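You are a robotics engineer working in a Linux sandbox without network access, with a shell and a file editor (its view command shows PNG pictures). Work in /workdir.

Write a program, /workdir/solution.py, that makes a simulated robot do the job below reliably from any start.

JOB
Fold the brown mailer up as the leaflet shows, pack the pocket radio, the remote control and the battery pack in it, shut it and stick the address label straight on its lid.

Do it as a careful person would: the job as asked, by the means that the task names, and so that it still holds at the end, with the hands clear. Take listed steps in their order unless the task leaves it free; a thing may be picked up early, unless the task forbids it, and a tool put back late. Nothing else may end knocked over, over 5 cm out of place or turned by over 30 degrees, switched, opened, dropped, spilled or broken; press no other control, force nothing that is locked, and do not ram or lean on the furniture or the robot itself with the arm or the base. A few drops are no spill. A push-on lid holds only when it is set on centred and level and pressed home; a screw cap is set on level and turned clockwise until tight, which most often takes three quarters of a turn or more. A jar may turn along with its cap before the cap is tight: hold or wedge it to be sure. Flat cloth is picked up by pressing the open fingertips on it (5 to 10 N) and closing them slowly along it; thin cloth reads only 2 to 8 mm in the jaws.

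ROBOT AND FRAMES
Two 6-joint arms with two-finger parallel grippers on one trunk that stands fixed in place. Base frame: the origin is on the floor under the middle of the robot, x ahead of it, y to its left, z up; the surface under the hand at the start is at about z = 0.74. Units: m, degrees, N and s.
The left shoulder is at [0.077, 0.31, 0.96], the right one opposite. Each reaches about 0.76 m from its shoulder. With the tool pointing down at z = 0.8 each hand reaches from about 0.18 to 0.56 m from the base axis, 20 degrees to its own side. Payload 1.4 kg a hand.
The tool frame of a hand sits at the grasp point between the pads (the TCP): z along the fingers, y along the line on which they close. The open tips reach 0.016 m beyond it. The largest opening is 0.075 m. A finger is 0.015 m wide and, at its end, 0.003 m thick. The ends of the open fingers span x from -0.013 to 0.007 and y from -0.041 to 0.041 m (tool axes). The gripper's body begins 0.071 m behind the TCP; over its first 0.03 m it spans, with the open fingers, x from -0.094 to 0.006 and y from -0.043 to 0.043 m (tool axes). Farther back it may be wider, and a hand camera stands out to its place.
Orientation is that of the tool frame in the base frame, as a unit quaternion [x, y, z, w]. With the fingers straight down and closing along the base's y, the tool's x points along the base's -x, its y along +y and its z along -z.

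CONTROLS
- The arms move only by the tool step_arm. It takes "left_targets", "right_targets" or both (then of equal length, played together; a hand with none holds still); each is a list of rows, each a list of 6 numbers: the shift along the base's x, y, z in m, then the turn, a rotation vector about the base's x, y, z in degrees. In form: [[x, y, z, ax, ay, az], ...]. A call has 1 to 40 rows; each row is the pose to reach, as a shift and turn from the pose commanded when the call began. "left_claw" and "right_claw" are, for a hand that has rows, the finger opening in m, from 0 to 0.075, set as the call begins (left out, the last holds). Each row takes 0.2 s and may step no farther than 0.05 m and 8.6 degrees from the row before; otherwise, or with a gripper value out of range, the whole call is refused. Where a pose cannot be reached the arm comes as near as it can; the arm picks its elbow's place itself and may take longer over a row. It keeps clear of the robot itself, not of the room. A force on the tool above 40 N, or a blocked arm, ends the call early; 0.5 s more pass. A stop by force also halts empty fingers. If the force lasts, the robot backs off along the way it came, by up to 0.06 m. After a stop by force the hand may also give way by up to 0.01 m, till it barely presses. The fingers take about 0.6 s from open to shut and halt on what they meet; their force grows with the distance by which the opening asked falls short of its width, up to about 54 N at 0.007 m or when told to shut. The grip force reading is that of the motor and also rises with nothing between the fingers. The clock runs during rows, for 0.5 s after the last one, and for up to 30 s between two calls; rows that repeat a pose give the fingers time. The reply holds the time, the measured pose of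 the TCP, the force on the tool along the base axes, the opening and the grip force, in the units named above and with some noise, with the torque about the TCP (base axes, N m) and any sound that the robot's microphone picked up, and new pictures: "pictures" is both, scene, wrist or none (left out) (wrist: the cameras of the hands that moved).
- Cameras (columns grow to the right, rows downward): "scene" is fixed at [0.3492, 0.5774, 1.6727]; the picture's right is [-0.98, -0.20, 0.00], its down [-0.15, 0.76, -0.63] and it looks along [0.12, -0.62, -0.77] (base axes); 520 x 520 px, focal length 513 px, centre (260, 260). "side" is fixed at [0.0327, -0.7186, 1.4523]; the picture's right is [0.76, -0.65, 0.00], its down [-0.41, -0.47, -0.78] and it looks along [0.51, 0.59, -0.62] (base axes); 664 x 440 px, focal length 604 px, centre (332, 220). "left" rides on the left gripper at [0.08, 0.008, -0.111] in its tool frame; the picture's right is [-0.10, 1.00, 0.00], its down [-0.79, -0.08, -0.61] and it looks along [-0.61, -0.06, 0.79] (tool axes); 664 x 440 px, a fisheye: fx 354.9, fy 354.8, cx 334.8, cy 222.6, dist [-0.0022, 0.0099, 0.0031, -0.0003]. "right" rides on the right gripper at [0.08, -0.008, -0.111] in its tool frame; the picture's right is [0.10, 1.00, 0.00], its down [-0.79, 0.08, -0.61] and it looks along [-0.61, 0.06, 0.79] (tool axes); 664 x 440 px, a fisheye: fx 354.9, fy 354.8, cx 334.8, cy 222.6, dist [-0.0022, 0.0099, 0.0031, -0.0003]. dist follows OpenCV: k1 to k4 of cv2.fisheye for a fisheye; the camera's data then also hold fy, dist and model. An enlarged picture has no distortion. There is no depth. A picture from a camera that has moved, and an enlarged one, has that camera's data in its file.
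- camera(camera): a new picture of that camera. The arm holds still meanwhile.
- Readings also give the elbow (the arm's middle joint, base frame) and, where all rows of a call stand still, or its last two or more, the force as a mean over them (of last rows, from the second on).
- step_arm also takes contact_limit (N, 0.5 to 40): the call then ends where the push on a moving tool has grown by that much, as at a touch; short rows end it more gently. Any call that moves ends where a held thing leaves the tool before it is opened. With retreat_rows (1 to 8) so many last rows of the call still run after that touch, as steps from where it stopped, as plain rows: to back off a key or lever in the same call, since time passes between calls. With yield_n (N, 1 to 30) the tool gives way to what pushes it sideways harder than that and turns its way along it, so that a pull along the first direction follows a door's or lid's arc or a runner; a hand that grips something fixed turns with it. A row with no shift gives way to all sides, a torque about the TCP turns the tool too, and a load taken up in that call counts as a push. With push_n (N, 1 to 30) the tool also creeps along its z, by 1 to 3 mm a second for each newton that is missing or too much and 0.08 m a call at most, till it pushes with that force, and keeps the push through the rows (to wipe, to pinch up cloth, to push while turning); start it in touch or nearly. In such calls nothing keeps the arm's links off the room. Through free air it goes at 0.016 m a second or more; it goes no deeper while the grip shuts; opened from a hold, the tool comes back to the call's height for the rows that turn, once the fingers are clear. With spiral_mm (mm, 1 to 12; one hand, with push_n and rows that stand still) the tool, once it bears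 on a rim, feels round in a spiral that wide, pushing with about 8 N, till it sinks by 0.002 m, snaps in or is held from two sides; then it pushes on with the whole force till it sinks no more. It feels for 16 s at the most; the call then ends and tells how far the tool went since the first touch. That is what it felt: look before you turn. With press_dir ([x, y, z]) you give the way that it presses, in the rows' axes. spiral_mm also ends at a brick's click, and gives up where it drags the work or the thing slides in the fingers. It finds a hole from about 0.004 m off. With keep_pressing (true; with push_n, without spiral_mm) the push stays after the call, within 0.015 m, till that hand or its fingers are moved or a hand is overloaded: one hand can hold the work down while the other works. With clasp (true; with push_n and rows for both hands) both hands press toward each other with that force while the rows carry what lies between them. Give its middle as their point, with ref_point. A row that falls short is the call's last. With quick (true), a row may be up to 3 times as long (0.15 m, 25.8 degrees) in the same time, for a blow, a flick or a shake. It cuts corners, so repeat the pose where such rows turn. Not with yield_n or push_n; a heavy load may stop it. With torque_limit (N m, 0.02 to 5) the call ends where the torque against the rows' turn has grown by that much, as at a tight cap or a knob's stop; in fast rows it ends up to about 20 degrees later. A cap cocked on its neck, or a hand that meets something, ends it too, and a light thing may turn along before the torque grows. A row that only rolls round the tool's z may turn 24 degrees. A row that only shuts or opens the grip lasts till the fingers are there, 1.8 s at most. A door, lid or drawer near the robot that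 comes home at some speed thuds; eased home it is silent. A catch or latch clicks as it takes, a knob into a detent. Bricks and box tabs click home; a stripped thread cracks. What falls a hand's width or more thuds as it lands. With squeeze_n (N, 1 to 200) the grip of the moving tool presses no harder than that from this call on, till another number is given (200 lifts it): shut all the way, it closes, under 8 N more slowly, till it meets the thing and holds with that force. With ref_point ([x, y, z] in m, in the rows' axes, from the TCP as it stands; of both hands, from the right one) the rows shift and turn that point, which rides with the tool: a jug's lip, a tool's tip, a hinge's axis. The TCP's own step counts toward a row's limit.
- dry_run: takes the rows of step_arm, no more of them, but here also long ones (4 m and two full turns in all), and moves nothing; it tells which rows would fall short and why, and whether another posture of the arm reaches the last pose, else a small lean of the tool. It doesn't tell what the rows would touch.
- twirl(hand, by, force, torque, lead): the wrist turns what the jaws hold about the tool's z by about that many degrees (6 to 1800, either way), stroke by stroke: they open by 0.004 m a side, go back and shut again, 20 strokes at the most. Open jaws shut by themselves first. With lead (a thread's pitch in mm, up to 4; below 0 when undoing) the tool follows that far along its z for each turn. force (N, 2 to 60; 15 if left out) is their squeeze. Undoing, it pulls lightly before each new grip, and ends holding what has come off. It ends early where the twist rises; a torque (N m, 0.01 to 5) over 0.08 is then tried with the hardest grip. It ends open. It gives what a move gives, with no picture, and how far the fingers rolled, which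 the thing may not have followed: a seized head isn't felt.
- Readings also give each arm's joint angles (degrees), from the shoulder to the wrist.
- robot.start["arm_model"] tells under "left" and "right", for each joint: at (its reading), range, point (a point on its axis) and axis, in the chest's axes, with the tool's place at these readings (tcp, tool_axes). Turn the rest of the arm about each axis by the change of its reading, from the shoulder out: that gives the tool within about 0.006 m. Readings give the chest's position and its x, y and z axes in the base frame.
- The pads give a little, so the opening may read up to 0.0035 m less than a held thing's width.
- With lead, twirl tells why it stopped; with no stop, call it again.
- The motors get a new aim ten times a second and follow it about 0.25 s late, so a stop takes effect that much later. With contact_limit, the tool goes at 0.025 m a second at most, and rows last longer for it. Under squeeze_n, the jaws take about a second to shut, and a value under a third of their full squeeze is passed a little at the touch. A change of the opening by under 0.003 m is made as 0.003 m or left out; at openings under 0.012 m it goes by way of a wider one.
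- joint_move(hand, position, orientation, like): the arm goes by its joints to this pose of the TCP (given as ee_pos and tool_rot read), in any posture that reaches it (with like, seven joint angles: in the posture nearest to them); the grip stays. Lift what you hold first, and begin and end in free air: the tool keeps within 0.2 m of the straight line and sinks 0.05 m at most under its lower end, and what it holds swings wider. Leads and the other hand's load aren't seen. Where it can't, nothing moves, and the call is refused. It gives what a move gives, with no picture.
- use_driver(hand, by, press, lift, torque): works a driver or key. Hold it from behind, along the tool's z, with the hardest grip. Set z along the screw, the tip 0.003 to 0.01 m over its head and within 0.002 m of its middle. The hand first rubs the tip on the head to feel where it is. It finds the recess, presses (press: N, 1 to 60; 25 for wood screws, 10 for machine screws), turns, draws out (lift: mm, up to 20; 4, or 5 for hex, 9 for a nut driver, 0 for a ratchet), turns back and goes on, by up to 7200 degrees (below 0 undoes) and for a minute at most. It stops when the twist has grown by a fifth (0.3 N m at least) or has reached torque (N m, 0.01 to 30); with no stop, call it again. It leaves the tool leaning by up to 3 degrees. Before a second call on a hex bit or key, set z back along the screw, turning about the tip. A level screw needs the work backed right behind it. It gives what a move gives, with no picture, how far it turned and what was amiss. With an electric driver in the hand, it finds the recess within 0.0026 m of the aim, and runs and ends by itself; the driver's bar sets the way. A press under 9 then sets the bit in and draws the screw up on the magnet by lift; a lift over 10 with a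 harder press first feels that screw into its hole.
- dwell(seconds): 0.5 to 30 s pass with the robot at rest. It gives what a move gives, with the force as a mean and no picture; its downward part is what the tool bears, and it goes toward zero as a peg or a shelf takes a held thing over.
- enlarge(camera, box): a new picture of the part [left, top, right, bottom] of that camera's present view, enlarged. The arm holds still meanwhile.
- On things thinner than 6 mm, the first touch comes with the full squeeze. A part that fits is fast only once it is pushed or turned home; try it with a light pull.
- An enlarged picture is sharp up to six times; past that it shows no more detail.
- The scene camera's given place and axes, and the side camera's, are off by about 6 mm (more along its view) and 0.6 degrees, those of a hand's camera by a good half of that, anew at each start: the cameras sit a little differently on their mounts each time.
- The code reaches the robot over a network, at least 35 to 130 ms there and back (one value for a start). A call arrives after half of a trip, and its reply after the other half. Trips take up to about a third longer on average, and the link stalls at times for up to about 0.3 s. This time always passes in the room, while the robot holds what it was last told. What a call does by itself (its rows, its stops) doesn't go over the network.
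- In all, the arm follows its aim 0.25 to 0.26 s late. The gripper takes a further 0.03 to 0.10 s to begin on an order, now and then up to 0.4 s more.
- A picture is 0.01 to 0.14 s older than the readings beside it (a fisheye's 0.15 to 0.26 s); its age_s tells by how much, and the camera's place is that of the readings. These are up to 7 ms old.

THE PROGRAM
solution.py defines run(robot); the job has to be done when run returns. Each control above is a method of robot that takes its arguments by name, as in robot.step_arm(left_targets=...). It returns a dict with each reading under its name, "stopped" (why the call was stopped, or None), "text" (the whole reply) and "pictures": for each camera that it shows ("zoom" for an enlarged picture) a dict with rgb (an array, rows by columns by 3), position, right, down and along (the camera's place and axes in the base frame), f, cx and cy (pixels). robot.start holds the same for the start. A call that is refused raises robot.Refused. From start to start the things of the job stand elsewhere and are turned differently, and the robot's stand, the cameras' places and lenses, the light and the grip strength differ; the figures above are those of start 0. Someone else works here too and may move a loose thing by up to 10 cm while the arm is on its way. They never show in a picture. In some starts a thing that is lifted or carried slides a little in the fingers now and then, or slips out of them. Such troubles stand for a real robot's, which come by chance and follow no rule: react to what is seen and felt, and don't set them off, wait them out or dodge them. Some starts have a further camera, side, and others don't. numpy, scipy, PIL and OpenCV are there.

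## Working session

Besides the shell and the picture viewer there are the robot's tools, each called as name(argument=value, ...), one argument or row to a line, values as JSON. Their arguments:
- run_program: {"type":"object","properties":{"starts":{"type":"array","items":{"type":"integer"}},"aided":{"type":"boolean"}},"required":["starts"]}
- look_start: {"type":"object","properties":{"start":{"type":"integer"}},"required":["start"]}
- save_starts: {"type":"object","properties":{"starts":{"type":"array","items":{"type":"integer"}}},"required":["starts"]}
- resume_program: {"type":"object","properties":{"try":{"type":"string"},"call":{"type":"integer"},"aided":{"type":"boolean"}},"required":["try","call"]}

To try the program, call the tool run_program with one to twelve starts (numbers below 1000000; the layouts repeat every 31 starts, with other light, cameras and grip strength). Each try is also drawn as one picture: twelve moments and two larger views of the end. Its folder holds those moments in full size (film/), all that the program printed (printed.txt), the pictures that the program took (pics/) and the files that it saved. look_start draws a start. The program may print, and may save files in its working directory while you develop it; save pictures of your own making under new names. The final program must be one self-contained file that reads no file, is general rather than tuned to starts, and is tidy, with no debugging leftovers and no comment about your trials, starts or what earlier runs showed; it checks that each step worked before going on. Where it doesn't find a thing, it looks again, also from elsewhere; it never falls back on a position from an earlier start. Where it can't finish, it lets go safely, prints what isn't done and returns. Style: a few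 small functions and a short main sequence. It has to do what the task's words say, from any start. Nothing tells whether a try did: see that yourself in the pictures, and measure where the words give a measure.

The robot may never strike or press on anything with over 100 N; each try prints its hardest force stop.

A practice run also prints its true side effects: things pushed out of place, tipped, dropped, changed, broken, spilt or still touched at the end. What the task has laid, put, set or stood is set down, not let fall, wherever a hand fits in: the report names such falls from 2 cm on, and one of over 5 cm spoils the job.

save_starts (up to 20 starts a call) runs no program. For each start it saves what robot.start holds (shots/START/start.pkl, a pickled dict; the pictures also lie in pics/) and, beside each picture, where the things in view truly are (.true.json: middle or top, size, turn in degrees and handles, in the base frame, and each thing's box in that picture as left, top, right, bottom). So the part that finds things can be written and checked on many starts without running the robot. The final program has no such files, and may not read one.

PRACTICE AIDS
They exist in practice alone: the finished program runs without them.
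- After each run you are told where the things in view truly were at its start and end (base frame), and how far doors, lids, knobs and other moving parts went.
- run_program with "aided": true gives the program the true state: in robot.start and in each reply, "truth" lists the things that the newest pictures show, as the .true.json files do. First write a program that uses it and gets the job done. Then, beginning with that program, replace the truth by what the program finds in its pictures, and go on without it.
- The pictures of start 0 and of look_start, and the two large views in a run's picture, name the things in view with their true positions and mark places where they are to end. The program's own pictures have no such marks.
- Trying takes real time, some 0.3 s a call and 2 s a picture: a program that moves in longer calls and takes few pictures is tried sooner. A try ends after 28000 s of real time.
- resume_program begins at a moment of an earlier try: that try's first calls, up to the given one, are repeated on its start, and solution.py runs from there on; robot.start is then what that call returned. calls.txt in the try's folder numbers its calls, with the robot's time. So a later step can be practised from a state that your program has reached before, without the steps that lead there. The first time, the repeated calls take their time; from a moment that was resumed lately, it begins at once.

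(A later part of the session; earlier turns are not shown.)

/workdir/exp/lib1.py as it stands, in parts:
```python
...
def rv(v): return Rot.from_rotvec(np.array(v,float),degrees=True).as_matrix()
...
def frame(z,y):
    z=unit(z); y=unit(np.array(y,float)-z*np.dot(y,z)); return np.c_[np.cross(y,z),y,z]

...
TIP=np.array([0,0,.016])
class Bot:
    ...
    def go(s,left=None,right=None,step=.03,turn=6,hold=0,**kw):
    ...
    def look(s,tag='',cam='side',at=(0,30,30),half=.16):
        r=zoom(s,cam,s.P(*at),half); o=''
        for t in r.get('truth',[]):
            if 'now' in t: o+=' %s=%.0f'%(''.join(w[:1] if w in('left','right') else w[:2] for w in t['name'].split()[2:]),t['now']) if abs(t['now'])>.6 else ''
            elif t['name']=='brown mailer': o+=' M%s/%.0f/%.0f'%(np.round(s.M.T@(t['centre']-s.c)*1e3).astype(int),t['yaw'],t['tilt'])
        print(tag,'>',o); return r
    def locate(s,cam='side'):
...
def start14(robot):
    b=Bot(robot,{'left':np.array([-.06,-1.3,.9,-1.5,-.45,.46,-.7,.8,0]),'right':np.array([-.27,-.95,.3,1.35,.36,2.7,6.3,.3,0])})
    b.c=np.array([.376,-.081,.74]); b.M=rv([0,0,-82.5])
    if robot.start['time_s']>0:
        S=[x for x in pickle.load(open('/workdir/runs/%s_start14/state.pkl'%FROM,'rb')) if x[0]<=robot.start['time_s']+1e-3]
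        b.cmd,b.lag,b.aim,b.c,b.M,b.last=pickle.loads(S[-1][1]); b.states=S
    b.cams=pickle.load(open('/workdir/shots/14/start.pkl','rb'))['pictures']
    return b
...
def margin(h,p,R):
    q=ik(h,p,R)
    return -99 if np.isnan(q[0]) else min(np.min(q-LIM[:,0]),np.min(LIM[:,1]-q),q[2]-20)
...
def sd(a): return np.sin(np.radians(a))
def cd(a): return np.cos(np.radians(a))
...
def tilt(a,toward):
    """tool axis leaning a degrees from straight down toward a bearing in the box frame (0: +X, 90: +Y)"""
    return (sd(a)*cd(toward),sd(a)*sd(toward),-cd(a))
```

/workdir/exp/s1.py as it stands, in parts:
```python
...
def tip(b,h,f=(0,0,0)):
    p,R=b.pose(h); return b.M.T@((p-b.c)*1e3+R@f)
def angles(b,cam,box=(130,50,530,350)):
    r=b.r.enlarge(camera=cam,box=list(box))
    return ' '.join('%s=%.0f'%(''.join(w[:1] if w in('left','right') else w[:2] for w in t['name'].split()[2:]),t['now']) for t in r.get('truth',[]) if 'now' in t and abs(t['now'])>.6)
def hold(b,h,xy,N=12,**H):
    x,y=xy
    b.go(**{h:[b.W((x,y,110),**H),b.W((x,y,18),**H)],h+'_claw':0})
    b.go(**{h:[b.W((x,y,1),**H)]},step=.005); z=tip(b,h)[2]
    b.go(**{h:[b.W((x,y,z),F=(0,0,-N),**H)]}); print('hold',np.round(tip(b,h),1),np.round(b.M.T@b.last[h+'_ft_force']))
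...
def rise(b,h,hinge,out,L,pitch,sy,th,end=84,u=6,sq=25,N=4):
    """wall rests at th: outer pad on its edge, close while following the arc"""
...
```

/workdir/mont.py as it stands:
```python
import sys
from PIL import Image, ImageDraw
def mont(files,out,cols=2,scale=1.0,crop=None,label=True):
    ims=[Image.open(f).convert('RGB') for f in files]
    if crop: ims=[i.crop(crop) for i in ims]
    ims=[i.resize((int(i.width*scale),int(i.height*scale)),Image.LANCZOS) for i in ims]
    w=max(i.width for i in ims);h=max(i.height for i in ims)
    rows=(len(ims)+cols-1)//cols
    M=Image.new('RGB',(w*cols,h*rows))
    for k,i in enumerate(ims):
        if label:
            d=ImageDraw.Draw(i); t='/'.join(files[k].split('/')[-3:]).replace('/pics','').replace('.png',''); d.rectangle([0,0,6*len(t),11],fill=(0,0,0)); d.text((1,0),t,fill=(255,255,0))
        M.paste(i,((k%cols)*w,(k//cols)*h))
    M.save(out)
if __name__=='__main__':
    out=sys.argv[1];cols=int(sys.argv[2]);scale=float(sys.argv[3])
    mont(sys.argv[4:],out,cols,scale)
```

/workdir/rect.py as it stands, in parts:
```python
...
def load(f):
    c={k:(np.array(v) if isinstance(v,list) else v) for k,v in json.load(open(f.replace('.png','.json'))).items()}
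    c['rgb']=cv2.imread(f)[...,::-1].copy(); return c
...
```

View /workdir/runs/029_start14/film.png

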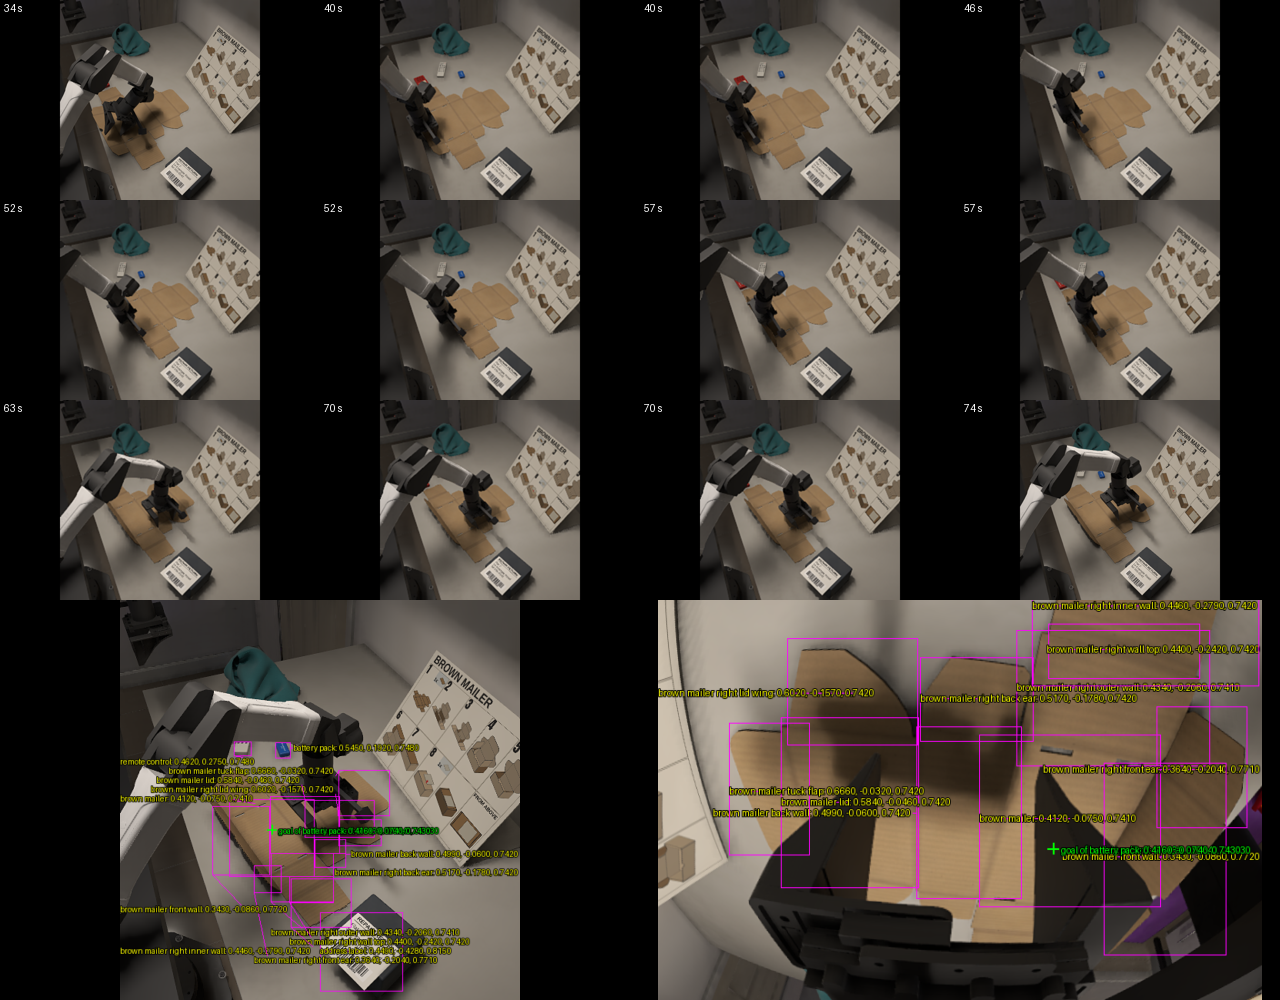

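```bash
cd /workdir && ls runs/029_start14 runs/029_start14/pics runs/029_start14/film && cat runs/029_start14/calls.txt | cut -c1-150 | tail -45
```

```text
runs/029_start14:
calls.txt
film
film.png
pics
printed.txt
solution.py
state.pkl

runs/029_start14/film:
00_34s.png
01_40s.png
02_40s.png
03_46s.png
04_52s.png
05_52s.png
06_57s.png
07_57s.png
08_63s.png
09_70s.png
10_70s.png
11_74s.png

runs/029_start14/pics:
026_zoom.json
026_zoom.png
027_zoom.json
027_zoom.png
030_zoom.json
030_zoom.png
033_zoom.json
033_zoom.png
035_zoom.json
035_zoom.png
037_zoom.json
037_zoom.png
039_zoom.json
039_zoom.png
042_zoom.json
042_zoom.png
045_zoom.json
045_zoom.png
046_zoom.json
046_zoom.png
047_zoom.json
047_zoom.png
051_zoom.json
051_zoom.png
053_zoom.json
053_zoom.png
058_zoom.json
058_zoom.png
059_zoom.json
059_zoom.png
060_zoom.json
060_zoom.png
068_zoom.json
068_zoom.png
071_zoom.json
071_zoom.png
072_zoom.json
072_zoom.png
073_zoom.json
073_zoom.png
16 31.4 s step_arm
17 33.6 s step_arm
18 35.3 s step_arm
19 35.4 s enlarge
20 35.5 s enlarge
21 37.3 s step_arm
22 38.4 s step_arm
23 38.5 s enlarge
24 39.9 s step_arm
25 39.9 s enlarge
26 41.5 s step_arm
27 41.6 s enlarge
28 43.1 s step_arm
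29 43.2 s enlarge
30 44.6 s step_arm
31 44.6 s enlarge
32 46.0 s step_arm
33 46.1 s enlarge
34 47.2 s step_arm
35 48.2 s step_arm
36 48.3 s enlarge
37 48.4 s enlarge
38 48.4 s enlarge
39 50.2 s step_arm
40 52.2 s step_arm
41 52.2 s enlarge
42 55.2 s step_arm
43 55.3 s enlarge
44 57.5 s step_arm
45 58.8 s step_arm
46 60.4 s step_arm
47 60.4 s enlarge
48 60.5 s enlarge
49 60.5 s enlarge
50 62.7 s step_arm
51 63.9 s step_arm
52 65.5 s step_arm
53 67.0 s step_arm
54 70.0 s step_arm
55 70.1 s enlarge
56 72.3 s step_arm
57 73.4 s step_arm
58 73.5 s enlarge
59 73.5 s enlarge
60 73.6 s enlarge
```

```bash
cd /workdir && python3 mont.py v/a.png 4 0.5 runs/029_start14/pics/{030,033,035,037,039,042,045,046,051,053,058,059}_zoom.png && python3 - <<'E'
import pickle,numpy as np
S=pickle.load(open('runs/029_start14/state.pkl','rb'))
for t,s in S[-22:]:
    cmd,lag,aim,c,M,last=pickle.loads(s); print(round(t,1),np.round(c,3),np.round(last['right_ee_pos'],3),last['right_opening'],last['right_ft_force'])
E
```

```text
37.3 [ 0.37  -0.083  0.74 ] [ 0.279 -0.141  0.774] 0.0571 [0.9, -0.1, 1.3]
38.4 [ 0.37  -0.083  0.74 ] [ 0.279 -0.142  0.762] 0.0571 [-2.0, -0.3, 5.9]
39.9 [ 0.37  -0.083  0.74 ] [ 0.281 -0.141  0.765] 0.0412 [-1.4, -0.7, 6.6]
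41.5 [ 0.37  -0.083  0.74 ] [ 0.278 -0.143  0.78 ] 0.0227 [-2.5, 0.3, 2.2]
43.1 [ 0.37  -0.083  0.74 ] [ 0.288 -0.142  0.795] 0.0129 [-2.7, -0.4, 3.0]
44.6 [ 0.37  -0.083  0.74 ] [ 0.298 -0.141  0.802] 0.009 [-0.9, 0.1, 5.0]
46.0 [ 0.37  -0.083  0.74 ] [ 0.312 -0.14   0.807] 0.0062 [-4.8, -3.7, 6.0]
47.2 [ 0.37  -0.083  0.74 ] [ 0.314 -0.14   0.808] 0.075 [-1.4, -1.1, 0.9]
48.2 [ 0.37  -0.083  0.74 ] [ 0.318 -0.138  0.848] 0.075 [0.0, 0.4, -2.4]
50.2 [ 0.404 -0.08   0.74 ] [ 0.335 -0.141  0.773] 0.0711 [-0.5, -0.1, 1.9]
52.2 [ 0.404 -0.08   0.74 ] [ 0.376 -0.128  0.795] 0.0022 [-4.1, -1.9, 16.5]
55.2 [ 0.404 -0.08   0.74 ] [ 0.382 -0.131  0.783] 0.0022 [2.0, 0.2, 11.2]
57.5 [ 0.404 -0.08   0.74 ] [ 0.354 -0.133  0.796] 0.0022 [0.6, -2.5, 15.4]
58.8 [ 0.404 -0.08   0.74 ] [ 0.358 -0.136  0.78 ] 0.0403 [0.2, -1.1, 1.4]
60.4 [ 0.404 -0.08   0.74 ] [ 0.358 -0.136  0.846] 0.0403 [0.2, -0.6, -1.9]
62.7 [ 0.411 -0.075  0.74 ] [ 0.518 -0.165  0.772] 0.075 [0.0, 0.7, 0.9]
63.9 [ 0.411 -0.075  0.74 ] [ 0.518 -0.165  0.76 ] 0.075 [0.6, 0.8, 2.8]
65.5 [ 0.411 -0.075  0.74 ] [ 0.516 -0.164  0.755] 0.0748 [3.5, 2.2, 16.8]
67.0 [ 0.411 -0.075  0.74 ] [ 0.513 -0.164  0.755] 0.0683 [4.3, 1.7, 17.7]
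70.0 [ 0.411 -0.075  0.74 ] [ 0.503 -0.166  0.762] 0.0526 [-4.1, -0.8, 19.3]
72.3 [ 0.411 -0.075  0.74 ] [ 0.513 -0.164  0.77 ] 0.0745 [0.2, -0.6, -0.3]
73.4 [ 0.411 -0.075  0.74 ] [ 0.52  -0.166  0.82 ] 0.0745 [-5.9, -1.9, -0.2]
```

View /workdir/v/a.png

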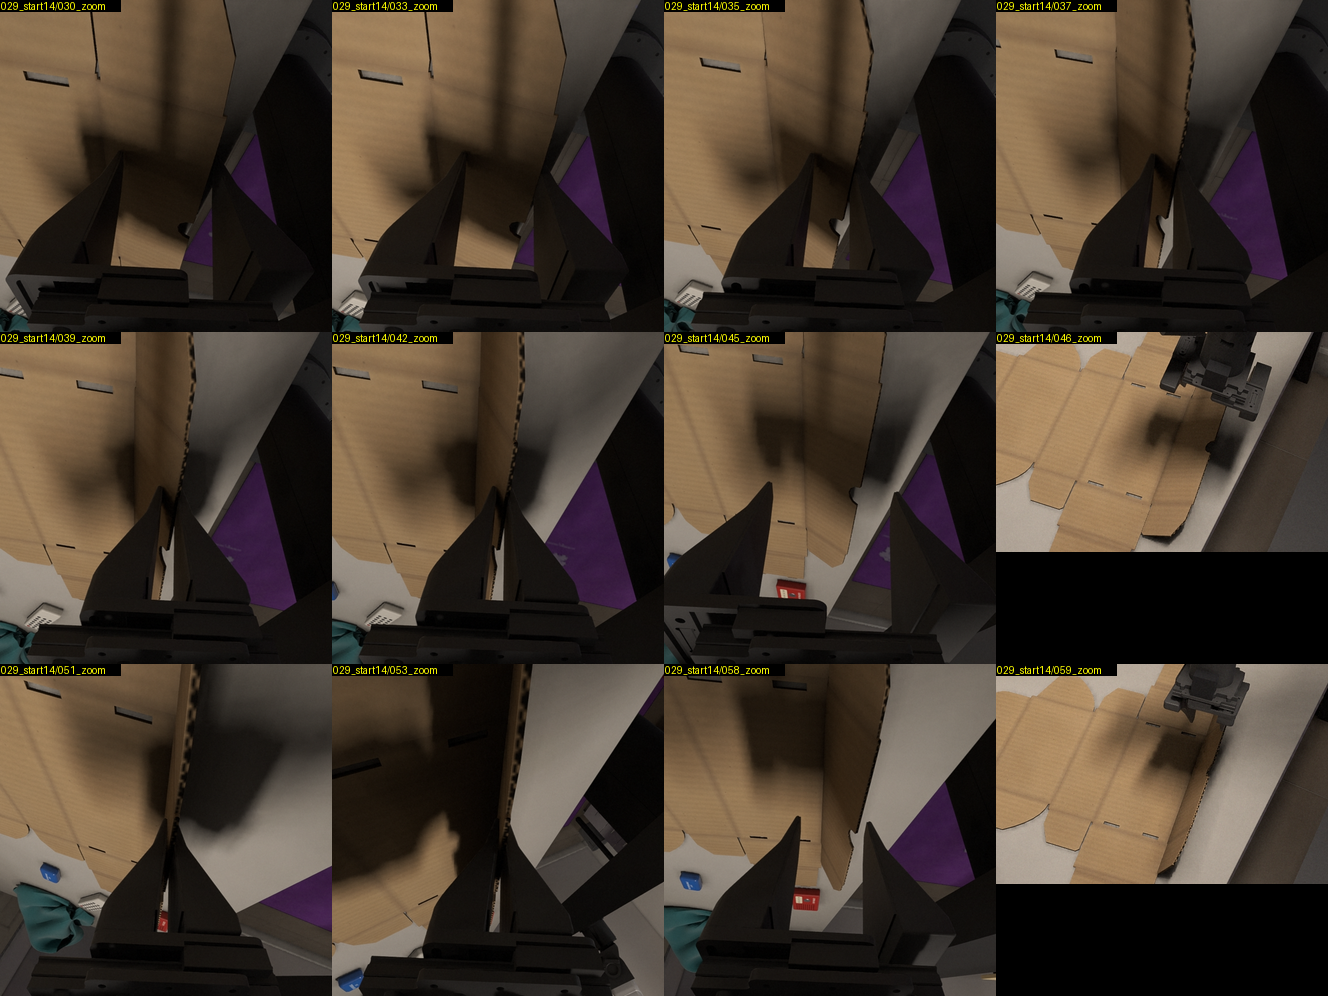

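```bash
cd /workdir && for r in 026 027 028; do echo == $r; cat runs/${r}_start14/printed.txt | cut -c1-200; sed -n '/^FROM\|^def run/,$p' runs/${r}_start14/solution.py | tail -25| cut -c1-220; done
```

```text
== 026
(-10, 22, 14, 0.5) 4.5 2.7 70.0 10 66.10000000000001  38 52.900000000000006 
(-10, 22, 14, 0.5) 4.3 2.7 69.2 10 65.8  38 63.3 
hold [-64.4  22.5   5. ] [-2. -1. 11.]
 tip [  50.6 -113.1    9.2] rot [ 1.1 -0.3 -0.1] F [ 2. -5.  1.]  frwa=17
 tip [ 46.1 -79.5  46.7] rot [ 3.5  0.5 -0. ] F [-0.  0. -1.]  frwa=18
70 tip [ 48.7 -61.6  58. ] rot [ 2.5  0.5 -0.2] F [ 0. -3.  1.]  frwa=18
  rest frwa=18
90 tip [ 49.2 -43.5  61.1] rot [ 2.5  0.4 -0. ] F [ 0. -3.  0.]  frwa=19
  rest frwa=19
110 tip [ 50.9 -26.9  57.3] rot [2.  0.1 0.3] F [ 1. -4.  0.]  frwa=19
  rest frwa=19
125 tip [ 50.5 -15.4  49.4] rot [ 1.4  0.1 -0.1] F [-0. -2.  1.]  frwa=19
  rest frwa=19
140 tip [51.3 -6.7 38. ] rot [ 1.1 -0.1 -0.1] F [-0. -2.  1.]  frwa=19
  rest frwa=19
155 tip [51.  -2.  25.3] rot [0.2 0.1 0. ] F [ 0. -1.  0.]  frwa=19
  rest frwa=19
  later frwa=19
def run(robot):
    b=start14(robot); W=b.W
    for k in range(3):
        ok=pinch_roll(b,'right',(50,-54),(0,-1),67.5,-10,1,22,14,top=38,see=False); b.locate()
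        if ok: break
    f=(0,25,0); R=rv([10,0,0])@frame((0,0,-1),(0,-1,0))@rv([0,-10,0]); H=dict(z=R[:,2],y=R[:,1],f=f)
    b.go(right=[W((50,-130,50),**H),W((50,-128,7),**H)],right_claw=.05)
    hold(b,'left',(-65,22),12,z=tilt(40,0),y=(0,1,0))
    arc=lambda t,r=56,d=2,X=50:(X,-54-r*cd(t)-d*sd(t),1.3+r*sd(t)-d*cd(t))
    b.go(right=[W((50,-119,7),F=(0,4,0),**H)],step=.005); peek(b,'right',f=f)
    b.go(right=[W((50,-54-67.5*cd(u)+2,67.5*sd(u)-10),F=(0,4,1),**H) for u in (20,25,30,35,40,45)],step=.005); peek(b,'right',f=f)
    t0=50
    for t in (70,90,110,125,140,155):
        b.go(right=[W(arc(u),F=(0,2.5*sd(u),2.5*cd(u)),**H) for u in np.arange(t0,t+1,5)],step=.008); peek(b,'right',t,f=f)
        t0=t-50
        b.go(right=[W(arc(u),**H) for u in np.arange(t,t0-1,-5)],step=.008,right_claw=.075); print('  rest',angles(b,'right'))
        b.go(right=[W(arc(t0),**H)],right_claw=.05)
    robot.dwell(seconds=20); print('  later',angles(b,'right'))
== 027
hold [-22.9  31.8   2.7] [-1. -2. 15.]
 tip [  31.5 -116.4    6.9] rot [-1.2 -0.4  0. ] F [ 1. -2.  0.]  frwa=16
 tip [  32.  -112.8   16.5] rot [-2.7  0.   0.1] F [-0. -2. -2.]  frwa=24
 tip [  33.4 -107.6   24.3] rot [-4.2  0.1  0.1] F [-2. -3. -2.]  frwa=31
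 tip [  36.6 -100.7   29.9] rot [-5.7 -1.1 -0. ] F [ 2. -6.  1.]  frwa=37
  ! right hand out of reach, approached as far as the arm can row 5 (row 5: the arm would meet the other arm; short by 0.009 m and 6.0 degrees)
  rest frwa=19
  ! right hand out of reach, approached as far as the arm can row 1 (row 1: the arm would meet the other arm; short by 0.008 m and 1.0 degrees)
90 tip [  32.2 -107.8   34.9] rot [-1.   5.6  1.1] F [ 2. -2.  0.]  frwa=19
STOP stopped in row 10 (right hand): the arm was blocked (arm near the robot's body); the commanded pose is now the measured one
  rest frwa=19
  ! right hand out of reach, approached as far as the arm can row 3 (row 3: the arm would meet the other arm; short by 0.004 m and 0.0 degrees)
110 tip [ 70.6 -82.8  37.8] rot [ 1.5 -0.3  0.7] F [-2.  2. -2.]  frwa=19
  rest frwa=19
  ! right hand out of reach, approached as far as the arm can row 13 (row 13: the arm would meet the other arm; short by 0.004 m and 0.0 degrees)
125 tip [ 69.1 -79.2  43. ] rot [2.7 0.  0.6] F [ 2. -1.  1.]  frwa=19
  rest frwa=19
  ! right hand out of reach, approached as far as the arm can row 13 (row 13: the arm would meet the other arm; short by 0.004 m and 0.0 degrees)
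140 tip [ 69.1 -80.   41.9] rot [2.7 0.1 0.4] F [ 1. -2.  1.]  frwa=19
  rest frwa=19
  ! right hand out of reach, approached as far as the arm can row 13 (row 13: the arm would meet the other arm; short by 0.005 m and 0.0 degrees)
155 tip [ 70.7 -81.   43.8] rot [ 2.7 -0.3  0.8] F [ 2. -2. -1.]  frwa=19
  rest frwa=19
  later frwa=19
FROM='026'
def run(robot):
    b=start14(robot); W=b.W; b.locate()
    f=(0,25,0); R=rv([10,0,0])@frame((0,0,-1),(0,-1,0))@rv([0,-10,0]); H=dict(z=R[:,2],y=R[:,1],f=f)
    b.go(right=[W((30,-130,50),**H),W((30,-128,7),**H)],right_claw=.05)
    hold(b,'left',(-25,30),20,z=tilt(45,0),y=(0,1,0))
    b.go(right=[W((30,-112,8),**H)],step=.005); peek(b,'right',f=f)
    for y,z in ((-100,19),(-88,28),(-72,36)):
        b.go(right=[W((30,y,z),**H)],step=.005); peek(b,'right',f=f)
    R=rv([10,0,0])@frame((0,0,-1),(0,-1,0))@rv([0,20,0]); H=dict(z=R[:,2],y=R[:,1],f=f)
    b.go(right=[W((30,-112,34),**H),W((72,-112,34),**H)]); print('  rest',angles(b,'right'))
    arc=lambda t,r=50,d=2,X=72:(X,-54-r*cd(t)-d*sd(t),1.3+r*sd(t)-d*cd(t))
    t0=50
    for t in (90,110,125,140,155):
        b.go(right=[W(arc(u),F=(0,2.5*sd(u),2.5*cd(u)),**H) for u in np.arange(t0,t+1,5)],step=.008); peek(b,'right',t,f=f)
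        t0=t-55
        b.go(right=[W(arc(u),**H) for u in np.arange(t,t0-1,-5)],step=.008,right_claw=.075); print('  rest',angles(b,'right'))
        b.go(right=[W(arc(t0),**H)],right_claw=.05)
    robot.dwell(seconds=20); print('  later',angles(b,'right'))
== 028
regrip 65.5 frwa=16
   0.0624 frwa=59
  rest frwa=24
62 0.0638 10.2 [ 52. -55.   5.] frwa=28
52 0.0605 21.4 [ 52. -56.   5.] frwa=32
42 0.0605 20.6 [ 52. -56.   6.] frwa=35
30 0.0602 20.4 [ 52. -56.   6.] frwa=36
18 0.0602 20.5 [ 52. -55.   6.] frwa=38
8 0.0602 22.7 [ 51. -55.   6.] frwa=34
0 0.0602 22.3 [ 51. -56.   6.] frwa=31
[ 51. -86.  10.]
STOP stopped in row 1 (right hand): the force on the tool passed its limit at 40 N (the readings are from after the stop); the commanded pose is now the measured one
20 0.0582 [ 48. -86.  16.] frwa=26
  rest frwa=27
32 0.0025 [ 36. -14.  39.] frwa=105
  rest frwa=28 rouwa=1 bawa=-2
44 0.0028 [ 39. -85.  32.] rfrea=-2 frwa=138 lfrea=-2
  rest rfrea=-1 frwa=102 lfrea=-1
  rest rfrea=-1 frwa=70 lfrea=-1
  later rfrea=-1 frwa=70 lfrea=-1
FROM='026'
def run(robot):
    b=start14(robot); W=b.W; b.locate(); h='right'
    regrip(b,h,(50,-54),(0,-1),-25,1,15,46); b.locate()
    def H(t,w): R=rv([-t,0,0])@frame((0,0,-1),(0,-1,0))@rv([0,-25,0]); return dict(z=R[:,2],y=R[:,1],f=(0,-w/2,0))
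    p=np.array([50,-46,0.]); up=np.array([0,0,1.])
    b.go(right=[W(p+up*70,**H(4,75)),W(p+up*16,**H(4,75))]); b.go(right=[W(p+up*2,**H(4,75))],step=.005); p=p+up*tip(b,h,(0,-37.5,0))[2]
    b.go(right=[W(p,F=(0,0,-20),**H(4,75))])
    for w,t in ((62,4),(52,6),(42,8),(30,8),(18,8),(8,4),(0,0)):
        r=b.go(right=[W(p,F=(0,0,-20),**H(t,w))],right_claw=w/1e3,squeeze_n=25,hold=2); print(w,r['right_opening'],r['right_gripper_force'],np.round(tip(b,h,(0,-r['right_opening']*500,0))),angles(b,h))
    p=tip(b,h); b.locate(); print(np.round(tip(b,h)))
    p=tip(b,h)
    for t in (20,32,44):
        r=b.go(right=[W(p,F=(0,0,-10),T=(-.3,0,0),**H(t,0))],turn=3,squeeze_n=60); print(t,r['right_opening'],np.round(tip(b,h)),angles(b,h))
        b.go(right=[W(p+up*2,**H(t-25,0))],turn=4); b.go(right=[W(p+up*2,**H(t-25,0))],right_claw=.04,hold=2); print('  rest',angles(b,h))
        b.go(right=[W(p+up*2,**H(t-25,0))],right_claw=0,hold=4)
    b.go(right=[W(p+up*2,**H(10,0))],right_claw=.05,hold=2); b.go(right=[W(p+up*90,**H(0,0))]); print('  rest',angles(b,h))
    robot.dwell(seconds=20); print('  later',angles(b,'right'))
```

```bash
cd /workdir
cat > exp/s2.py <<'E'
UP=np.array([0,0,1.])
def fold_wall(b,h,hinge,out,L,pitch,sy,th,K=.41,top=168,u=6,roll=42):
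    W=b.W; out=np.array([*out,0.]); ax=np.cross(out,UP); c=np.array([*hinge,1.3])
    d=lambda t:out*cd(t)+UP*sd(t); n=lambda t:out*sd(t)-UP*cd(t); M=lambda t:K*np.radians(.42*t+9.3)
    def H(rho): R=rv(ax*rho)@frame((0,0,-1),out*sy)@rv([0,pitch,0]); return dict(z=R[:,2],y=R[:,1])
    ov=L*sd(th)+1.3-2-6*abs(sd(pitch)); w=lambda t:max(3,ov/np.tan(np.radians(t+u))+3)
    P=lambda t,g,w_:W(c+L*d(t)-d(90-u)*ov-n(90-u)*(w_/2-g),F=(0,0,-4*(t>th)),**H(-u))
    w0=min(75,w(th)+12); p,Q,F=P(th,5,w0)
    b.go(**{h:[(p+[0,0,.06],Q,F),(p+[0,0,.015],Q,F)],h+'_claw':w0/1e3}); b.go(**{h:[(p,Q,F)]},step=.005)
    r=b.go(**{h:[P(th,0,w(th))],h+'_claw':0},squeeze_n=25,hold=3)
    r=b.go(**{h:[P(t,0,w(t)) for t in np.arange(th+4,60,4)]},step=.006); print('rise',r[h+'_opening'],np.round(tip(b,h)),angles(b,h))
    r=b.go(**{h:[P(t,0,w(t)) for t in np.arange(60,85,4)],h+'_claw':0},squeeze_n=200,step=.006,hold=2); print('  ',r[h+'_opening'],np.round(tip(b,h)),angles(b,h))
    rr=(tip(b,h)[2]-1.3)/sd(84)
    r=b.go(**{h:[W(c+rr*d(t),F=(0,0,-5),T=ax*M(t)*.7,**H(t-90)) for t in np.linspace(84,90+roll,12)]}); print('roll',round(rr),r[h+'_opening'],np.round(tip(b,h)),angles(b,h))
    t0=90+roll; push=lambda t:-(UP+out*.25*sd(t))*M(t)/(rr/1e3)/((UP+out*.25*sd(t))@n(t))
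    O=lambda t,rho,w_,k=1:W(c+rr*d(t)+n(t)*1.3,f=(0,sy*w_/2,0),F=push(t)*k,**H(rho))
    b.go(**{h:[O(t0,roll,3)]})
    r=b.go(**{h:[O(t0+4,roll-5,34),O(t0+10,20,34)],h+'_claw':.034},turn=5); print('open',np.round(tip(b,h,(0,sy*17,0))),angles(b,h))
    r=b.go(**{h:[O(t,rho,34) for t,rho in zip(np.linspace(t0+10,top,6),np.linspace(20,-5,6))]},hold=1); print('flat',np.round(tip(b,h,(0,sy*17,0))),np.round(r[h+'_ft_force']),angles(b,h))
    r=b.go(**{h:[O(t,-5,34,max(0,(t-88)/(top-88))) for t in np.linspace(top,78,16)]}); print('back',np.round(tip(b,h,(0,sy*17,0))),angles(b,h))
    b.go(**{h:[W(c+rr*d(80)+UP*50,f=(0,sy*17,0),**H(0))]}); print('rest',angles(b,h))
E
sed -i 's#exp/s1.py#exp/s1.py exp/s2.py#' mk
cat > exp/e6.py <<'E'
FROM='026'
def run(robot):
    b=start14(robot); W=b.W; b.locate(); h='right'; print(b.c)
    fold_wall(b,h,(50,-54),(0,-1),67.5,-25,1,15); b.locate(); print(b.c,b.M[:2,0])
    R=frame((0,0,-1),(0,-1,0))@rv([0,-25,0])
    def P(t,r=35,F=5): Q=rv([90-t,0,0])@R; return W((50,-54-r*cd(t),1.3+r*sd(t)),z=Q[:,2],y=Q[:,1],F=(0,0,-F))
    b.go(right=[P(88,90,0),P(88,35,0)],right_claw=.04); b.go(right=[P(88)],right_claw=0,hold=3); print('pinch',angles(b,h))
    b.go(right=[P(t,F=0) for t in (80,70,60)]); print('tilt',np.round(tip(b,h)),angles(b,h)); b.look()
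E
./mk e6
```

```text
  File "/workdir/solution.py", line 43, in go
    if not (np.all(q>LIM[:,0]+1) and np.all(q<LIM[:,1]-1)): raise RuntimeError(f'reach {h} {np.round(s.M.T@(w[0]-s.c)*1e3)} {q}')
                                                            ^^^^^^^^^^^^^^^^^^^^^^^^^^^^^^^^^^^^^^^^^^^^^^^^^^^^^^^^^^^^^^^^^^^^^
RuntimeError: reach right [ 50. -24.  34.] [ 19.4318  64.5148  63.3248  87.8513  57.1959 -82.4468]
```

```bash
cd /workdir && cat exp/lib1.py > /tmp/l.py && python3 - <<'E'
import sys; sys.path.insert(0,'/tmp')
from l import *
for h,X,sy in (('right',50,1),('left',-50,-1)):
  for cx,cy,yaw in ((.37,-.083,-82.5),(.34,-.083,-90),(.42,-.083,-90),(.38,0,-90),(.38,-.16,-90),(.38,-.08,-110)):
    M=rv([0,0,yaw]); o=[]
    for pitch in (-10,-25,-35,-45):
        best=0
        for rho in range(0,70,2):
            R=M@rv([-rho,0,0])@frame((0,0,-1),(0,-sy,0))@rv([0,pitch,0]); p=np.array([cx,cy,.74])+M@[X,-54+50*sd(rho),50*cd(rho)]/1e3
            if margin(h,p-R@TIP,R)<3: break
            best=rho
        o.append(best)
    print(h,cx,cy,yaw,o)
E
```

```text
right 0.37 -0.083 -82.5 [34, 38, 40, 42]
right 0.34 -0.083 -90 [42, 48, 50, 54]
right 0.42 -0.083 -90 [30, 34, 38, 40]
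right 0.38 0 -90 [32, 40, 46, 52]
right 0.38 -0.16 -90 [38, 40, 40, 42]
right 0.38 -0.08 -110 [46, 56, 62, 68]
left 0.37 -0.083 -82.5 [32, 46, 56, 68]
left 0.34 -0.083 -90 [32, 44, 52, 62]
left 0.42 -0.083 -90 [18, 30, 36, 46]
left 0.38 0 -90 [32, 40, 46, 52]
left 0.38 -0.16 -90 [12, 28, 38, 50]
left 0.38 -0.08 -110 [18, 24, 26, 30]
```

```bash
cd /workdir && sed -i 's/roll=42/roll=37/' exp/s2.py && ./mk e6
```

```text
dry ok 28 calls
```

resume_program(
  try="runs/026_start14",
  call=18,
  aided=true,
)

```text
start 14: the program ran to its end; ended at 63 s after 28 calls; force stops 0; side effects: ml box front is still touched; picture: runs/030_start14/film.png
truly, at the start (base frame, m): brown mailer middle [0.376, -0.081, 0.741], turned -82.0 degrees; pocket radio middle [0.334, 0.216, 0.748], turned -82.0 degrees; brown mailer inside top [0.38, -0.08, 0.743], turned -82.0 degrees; remote control middle [0.462, 0.275, 0.748], turned -116.0 degrees; battery pack middle [0.545, 0.192, 0.748], turned -96.0 degrees; address label middle [0.449, -0.428, 0.815], turned -71.0 degrees; brown mailer front wall middle [0.289, -0.093, 0.741], turned to 0.0 degrees (shut 90.0, open 0.0); brown mailer right front ear middle [0.306, -0.21, 0.741], turned to -0.0 degrees (shut 90.0, open 0.0); brown mailer right outer wall middle [0.393, -0.212, 0.741], turned to -0.0 degrees (shut 90.0, open 0.0); brown mailer left front ear middle [0.274, 0.025, 0.741], turned to -0.0 degrees (shut 90.0, open 0.0); brown mailer right wall top middle [0.398, -0.249, 0.741], turned to 0.0 degrees (shut 90.0, open 0.0); brown mailer back wall middle [0.463, -0.069, 0.741], turned to -0.0 degrees (shut 90.0, open 0.0); brown mailer left outer wall middle [0.358, 0.05, 0.741],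 turned to -0.0 degrees (shut 90.0, open 0.0); brown mailer right back ear middle [0.477, -0.187, 0.741], turned to 0.0 degrees (shut 90.0, open 0.0); brown mailer right inner wall middle [0.403, -0.286, 0.741], turned to 0.0 degrees (shut 90.0, open 0.0); brown mailer left wall top middle [0.353, 0.087, 0.741], turned to 0.0 degrees (shut 90.0, open 0.0)
truly, at the end (base frame, m): brown mailer middle [0.424, -0.069, 0.742], turned -77.0 degrees; pocket radio middle [0.334, 0.216, 0.748], turned -82.0 degrees; brown mailer inside top [0.428, -0.068, 0.743], turned -77.0 degrees; remote control middle [0.462, 0.275, 0.748], turned -116.0 degrees; battery pack middle [0.545, 0.192, 0.748], turned -96.0 degrees; address label middle [0.449, -0.428, 0.815], turned -71.0 degrees; brown mailer front wall middle [0.35, -0.086, 0.767], turned to 50.3 degrees (shut 90.0, open 0.0); brown mailer right front ear middle [0.378, -0.202, 0.766], turned to 0.0 degrees (shut 90.0, open 0.0); brown mailer right outer wall middle [0.454, -0.198, 0.742], turned to 0.0 degrees (shut 90.0, open 0.0); brown mailer right wall top middle [0.462, -0.235, 0.742], turned to 0.0 degrees (shut 90.0, open 0.0); brown mailer right inner wall middle [0.47, -0.27, 0.742], turned to -0.0 degrees (shut 90.0, open 0.0); brown mailer left front ear middle [0.324, 0.03, 0.766], turned to -0.0 degrees (shut 90.0, open 0.0); brown mailer back wall middle [0.51, -0.049, 0.742], turned to -0.4 degrees (shut 90.0, open 0.0); brown mailer right back ear middle [0.535, -0.165, 0.742], turned to 0.2 degrees (shut 90.0, open 0.0); brown mailer left outer wall middle [0.394, 0.06, 0.742], turned to 0.0 degrees (shut 90.0, open 0.0); brown mailer left wall top middle [0.386, 0.097, 0.742], turned to 0.0 degrees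 (shut 90.0, open 0.0)
truly, parts that move: brown mailer front wall turns from 90 (shut) to 0 (open) degrees: 0 at the start, 0 to 126.5 on the way, 50.3 at the end; brown mailer right front ear turns from 90 (shut) to 0 (open) degrees: -0 at the start, -0 to -0 on the way, 0 at the end; brown mailer right outer wall turns from 90 (shut) to 0 (open) degrees: -0 at the start, -0 to 0.5 on the way, 0 at the end; brown mailer left front ear turns from 90 (shut) to 0 (open) degrees: -0 at the start, -0 to -0 on the way, -0 at the end; brown mailer right wall top turns from 90 (shut) to 0 (open) degrees: 0 at the start, -0.1 to 0 on the way, 0 at the end; brown mailer back wall turns from 90 (shut) to 0 (open) degrees: -0 at the start, -0.4 to 0.9 on the way, -0.4 at the end; brown mailer left outer wall turns from 90 (shut) to 0 (open) degrees: -0 at the start, -0 to 0.3 on the way, 0 at the end; brown mailer right back ear turns from 90 (shut) to 0 (open) degrees: 0 at the start, 0 to 0.2 on the way, 0.2 at the end
[ 0.3702 -0.0834  0.74  ]
rise 0.0118 [ 52. -84.  44.] frwa=45 bawa=1
   0.0025 [ 48. -49.  60.] frwa=80
roll 59 0.0022 [ 49. -19.  50.] frwa=126
open [ 58. -12.  23.] frwa=80
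flat [59. -9.  5.] [2. 0. 4.] frwa=66
back [ 51. -66.  59.] frwa=56
rest frwa=56
[ 0.4246 -0.069   0.74  ] [ 0.227  -0.9739]
pinch frwa=51
tilt [ 49. -71.  33.] frwa=50
 >  M[ 0 -1  2]/-77/0 frwa=50
```

```bash
cd /workdir && ls runs/030_start14/pics/*.png | xargs python3 mont.py v/a.png 4 0.5
```

```text
(no output)
```

View /workdir/v/a.png

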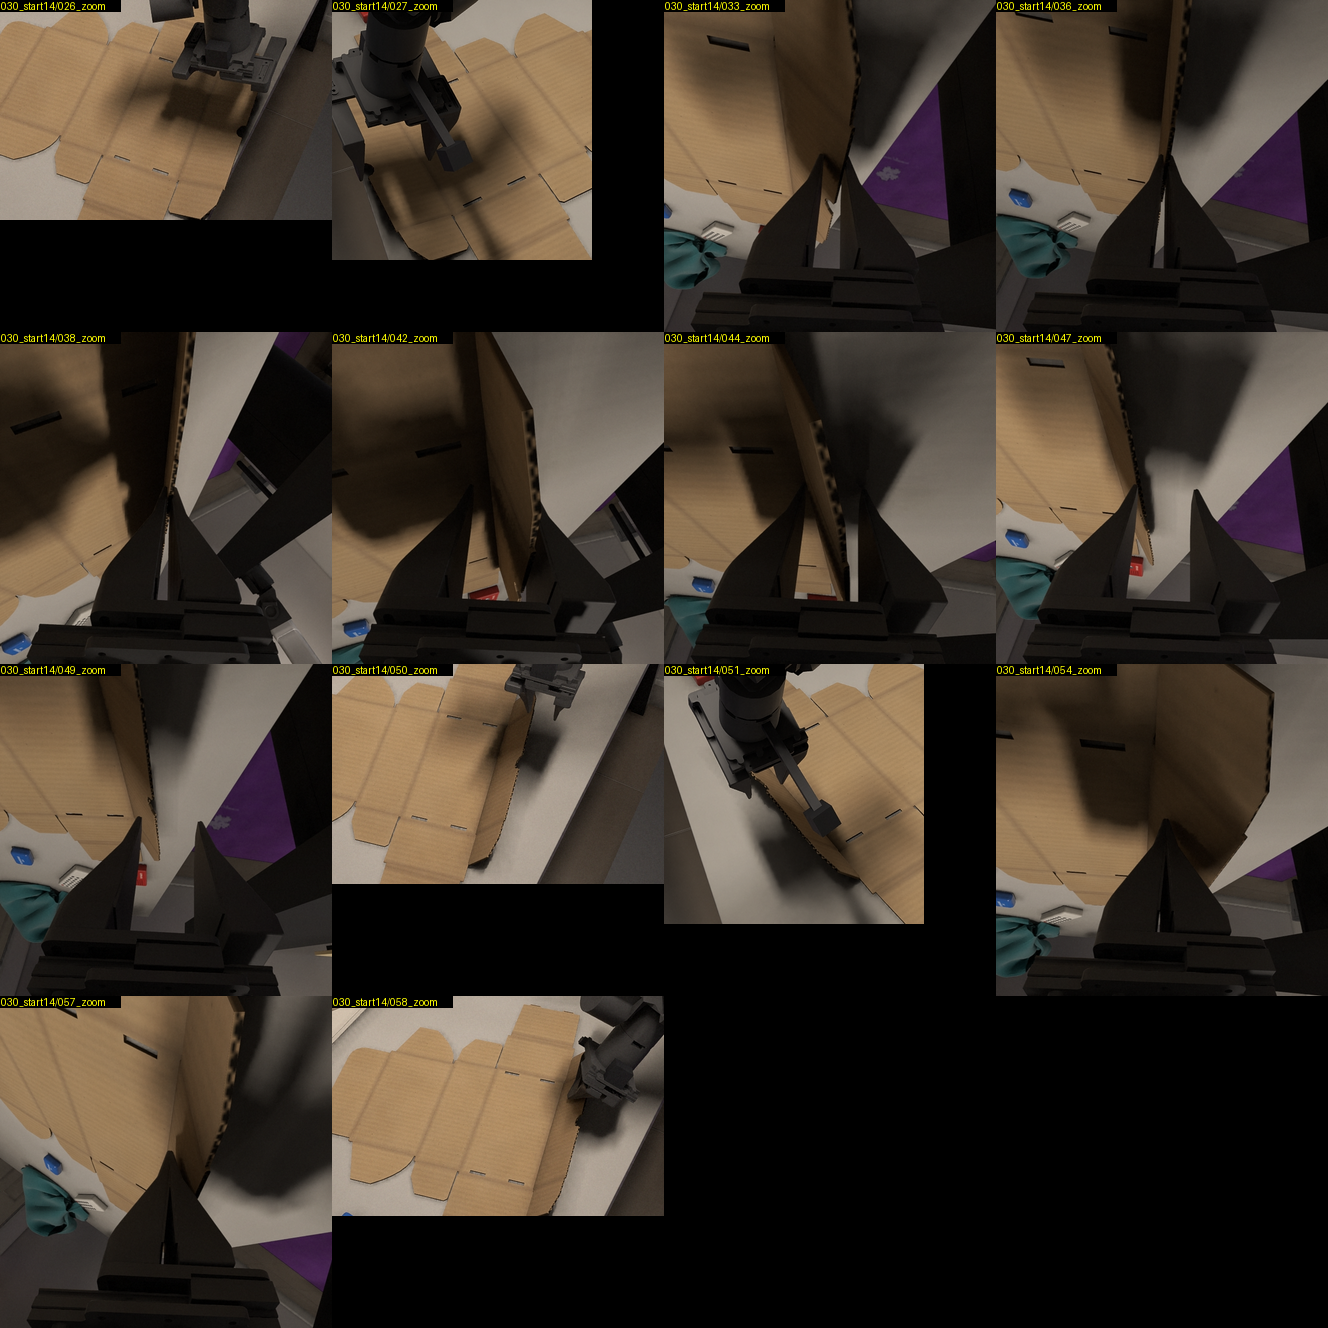

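```bash
cd /workdir
cat > exp/s2.py <<'E'
UP=np.array([0,0,1.])
def fold_wall(b,h,hinge,out,L,pitch,sy,th,K=.41,top=170,u=6,rr=52,other=None):
    W=b.W; out=np.array([*out,0.]); ax=np.cross(out,UP); c=np.array([*hinge,1.3])
    d=lambda t:out*cd(t)+UP*sd(t); n=lambda t:out*sd(t)-UP*cd(t); M=lambda t:K*np.radians(.42*t+9.3)
    def H(rho): R=rv(ax*rho)@frame((0,0,-1),out*sy)@rv([0,pitch,0]); return dict(z=R[:,2],y=R[:,1])
    ov=L*sd(th)+1.3-2-6*abs(sd(pitch)); w=lambda t:max(3,ov/np.tan(np.radians(t+u))+3)
    P=lambda t,g,w_:W(c+L*d(t)-d(90-u)*ov-n(90-u)*(w_/2-g),F=(0,0,-4*(t>th)),**H(-u))
    w0=min(75,w(th)+12); p,Q,F=P(th,5,w0)
    b.go(**{h:[(p+[0,0,.06],Q,F),(p+[0,0,.015],Q,F)],h+'_claw':w0/1e3}); b.go(**{h:[(p,Q,F)]},step=.005)
    r=b.go(**{h:[P(th,0,w(th))],h+'_claw':0},squeeze_n=25,hold=3)
    r=b.go(**{h:[P(t,0,w(t)) for t in np.arange(th+4,72,4)]},step=.006); print('rise',r[h+'_opening'],np.round(tip(b,h)),angles(b,h))
    push=lambda t:-n(t)*M(t)/(rr/1e3)
    O=lambda t,rho,w_,k=1:W(c+rr*d(t)+n(t)*(1.3+max(0,(L-rr)*sd(90+rho-t))),f=(0,sy*w_/2,0),F=push(t)*k,**H(rho))
    o='left' if h=='right' else 'right'; p,Q,F=b.aim[o]
    A=lambda t,k=1:(p,Q,F+np.r_[b.M@(-push(t)*k*[1,1,0]*.6),0,0,0])
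    r=b.go(**{h:[O(75,-u,34)],o:[A(75)],h+'_claw':.034},hold=1); print('open',np.round(tip(b,h,(0,sy*17,0))),angles(b,h))
    for T in (np.arange(80,121,6),np.arange(122,top+1,6)):
        r=b.go(**{h:[O(t,0,34) for t in T],o:[A(t) for t in T]},hold=1); print(T[-1],np.round(tip(b,h,(0,sy*17,0))),np.round(tip(b,o)),np.round(r[h+'_ft_force']),angles(b,h))
    T=np.linspace(top,76,16); k=lambda t:max(0,(t-88)/(top-88))
    r=b.go(**{h:[O(t,0,34,k(t)) for t in T],o:[A(t,k(t)) for t in T]}); print('back',np.round(tip(b,h,(0,sy*17,0))),angles(b,h))
    b.go(**{h:[W(c+rr*d(76)+UP*50,f=(0,sy*17,0),**H(0))]}); print('rest',angles(b,h))
def unhold(b,h,dz=.06):
    p,Q,F=b.aim[h]; b.go(**{h:[(p,Q,F*0),(p+[0,0,dz],Q,F*0)]})
E
cat > exp/e6.py <<'E'
FROM='026'
def run(robot):
    b=start14(robot); W=b.W; b.locate(); h='right'; print(b.c)
    p,R,F=b.aim[h]; b.go(right=[(p+[0,-.08,.02],R,F)])
    hold(b,'left',(-45,32),18,z=tilt(42,0),y=(0,1,0))
    fold_wall(b,h,(45,-54),(0,-1),67.5,-35,1,15); unhold(b,'left'); b.locate(); print(b.c,b.M[:2,0])
E
./mk e6
```

```text
dry ok 24 calls
```

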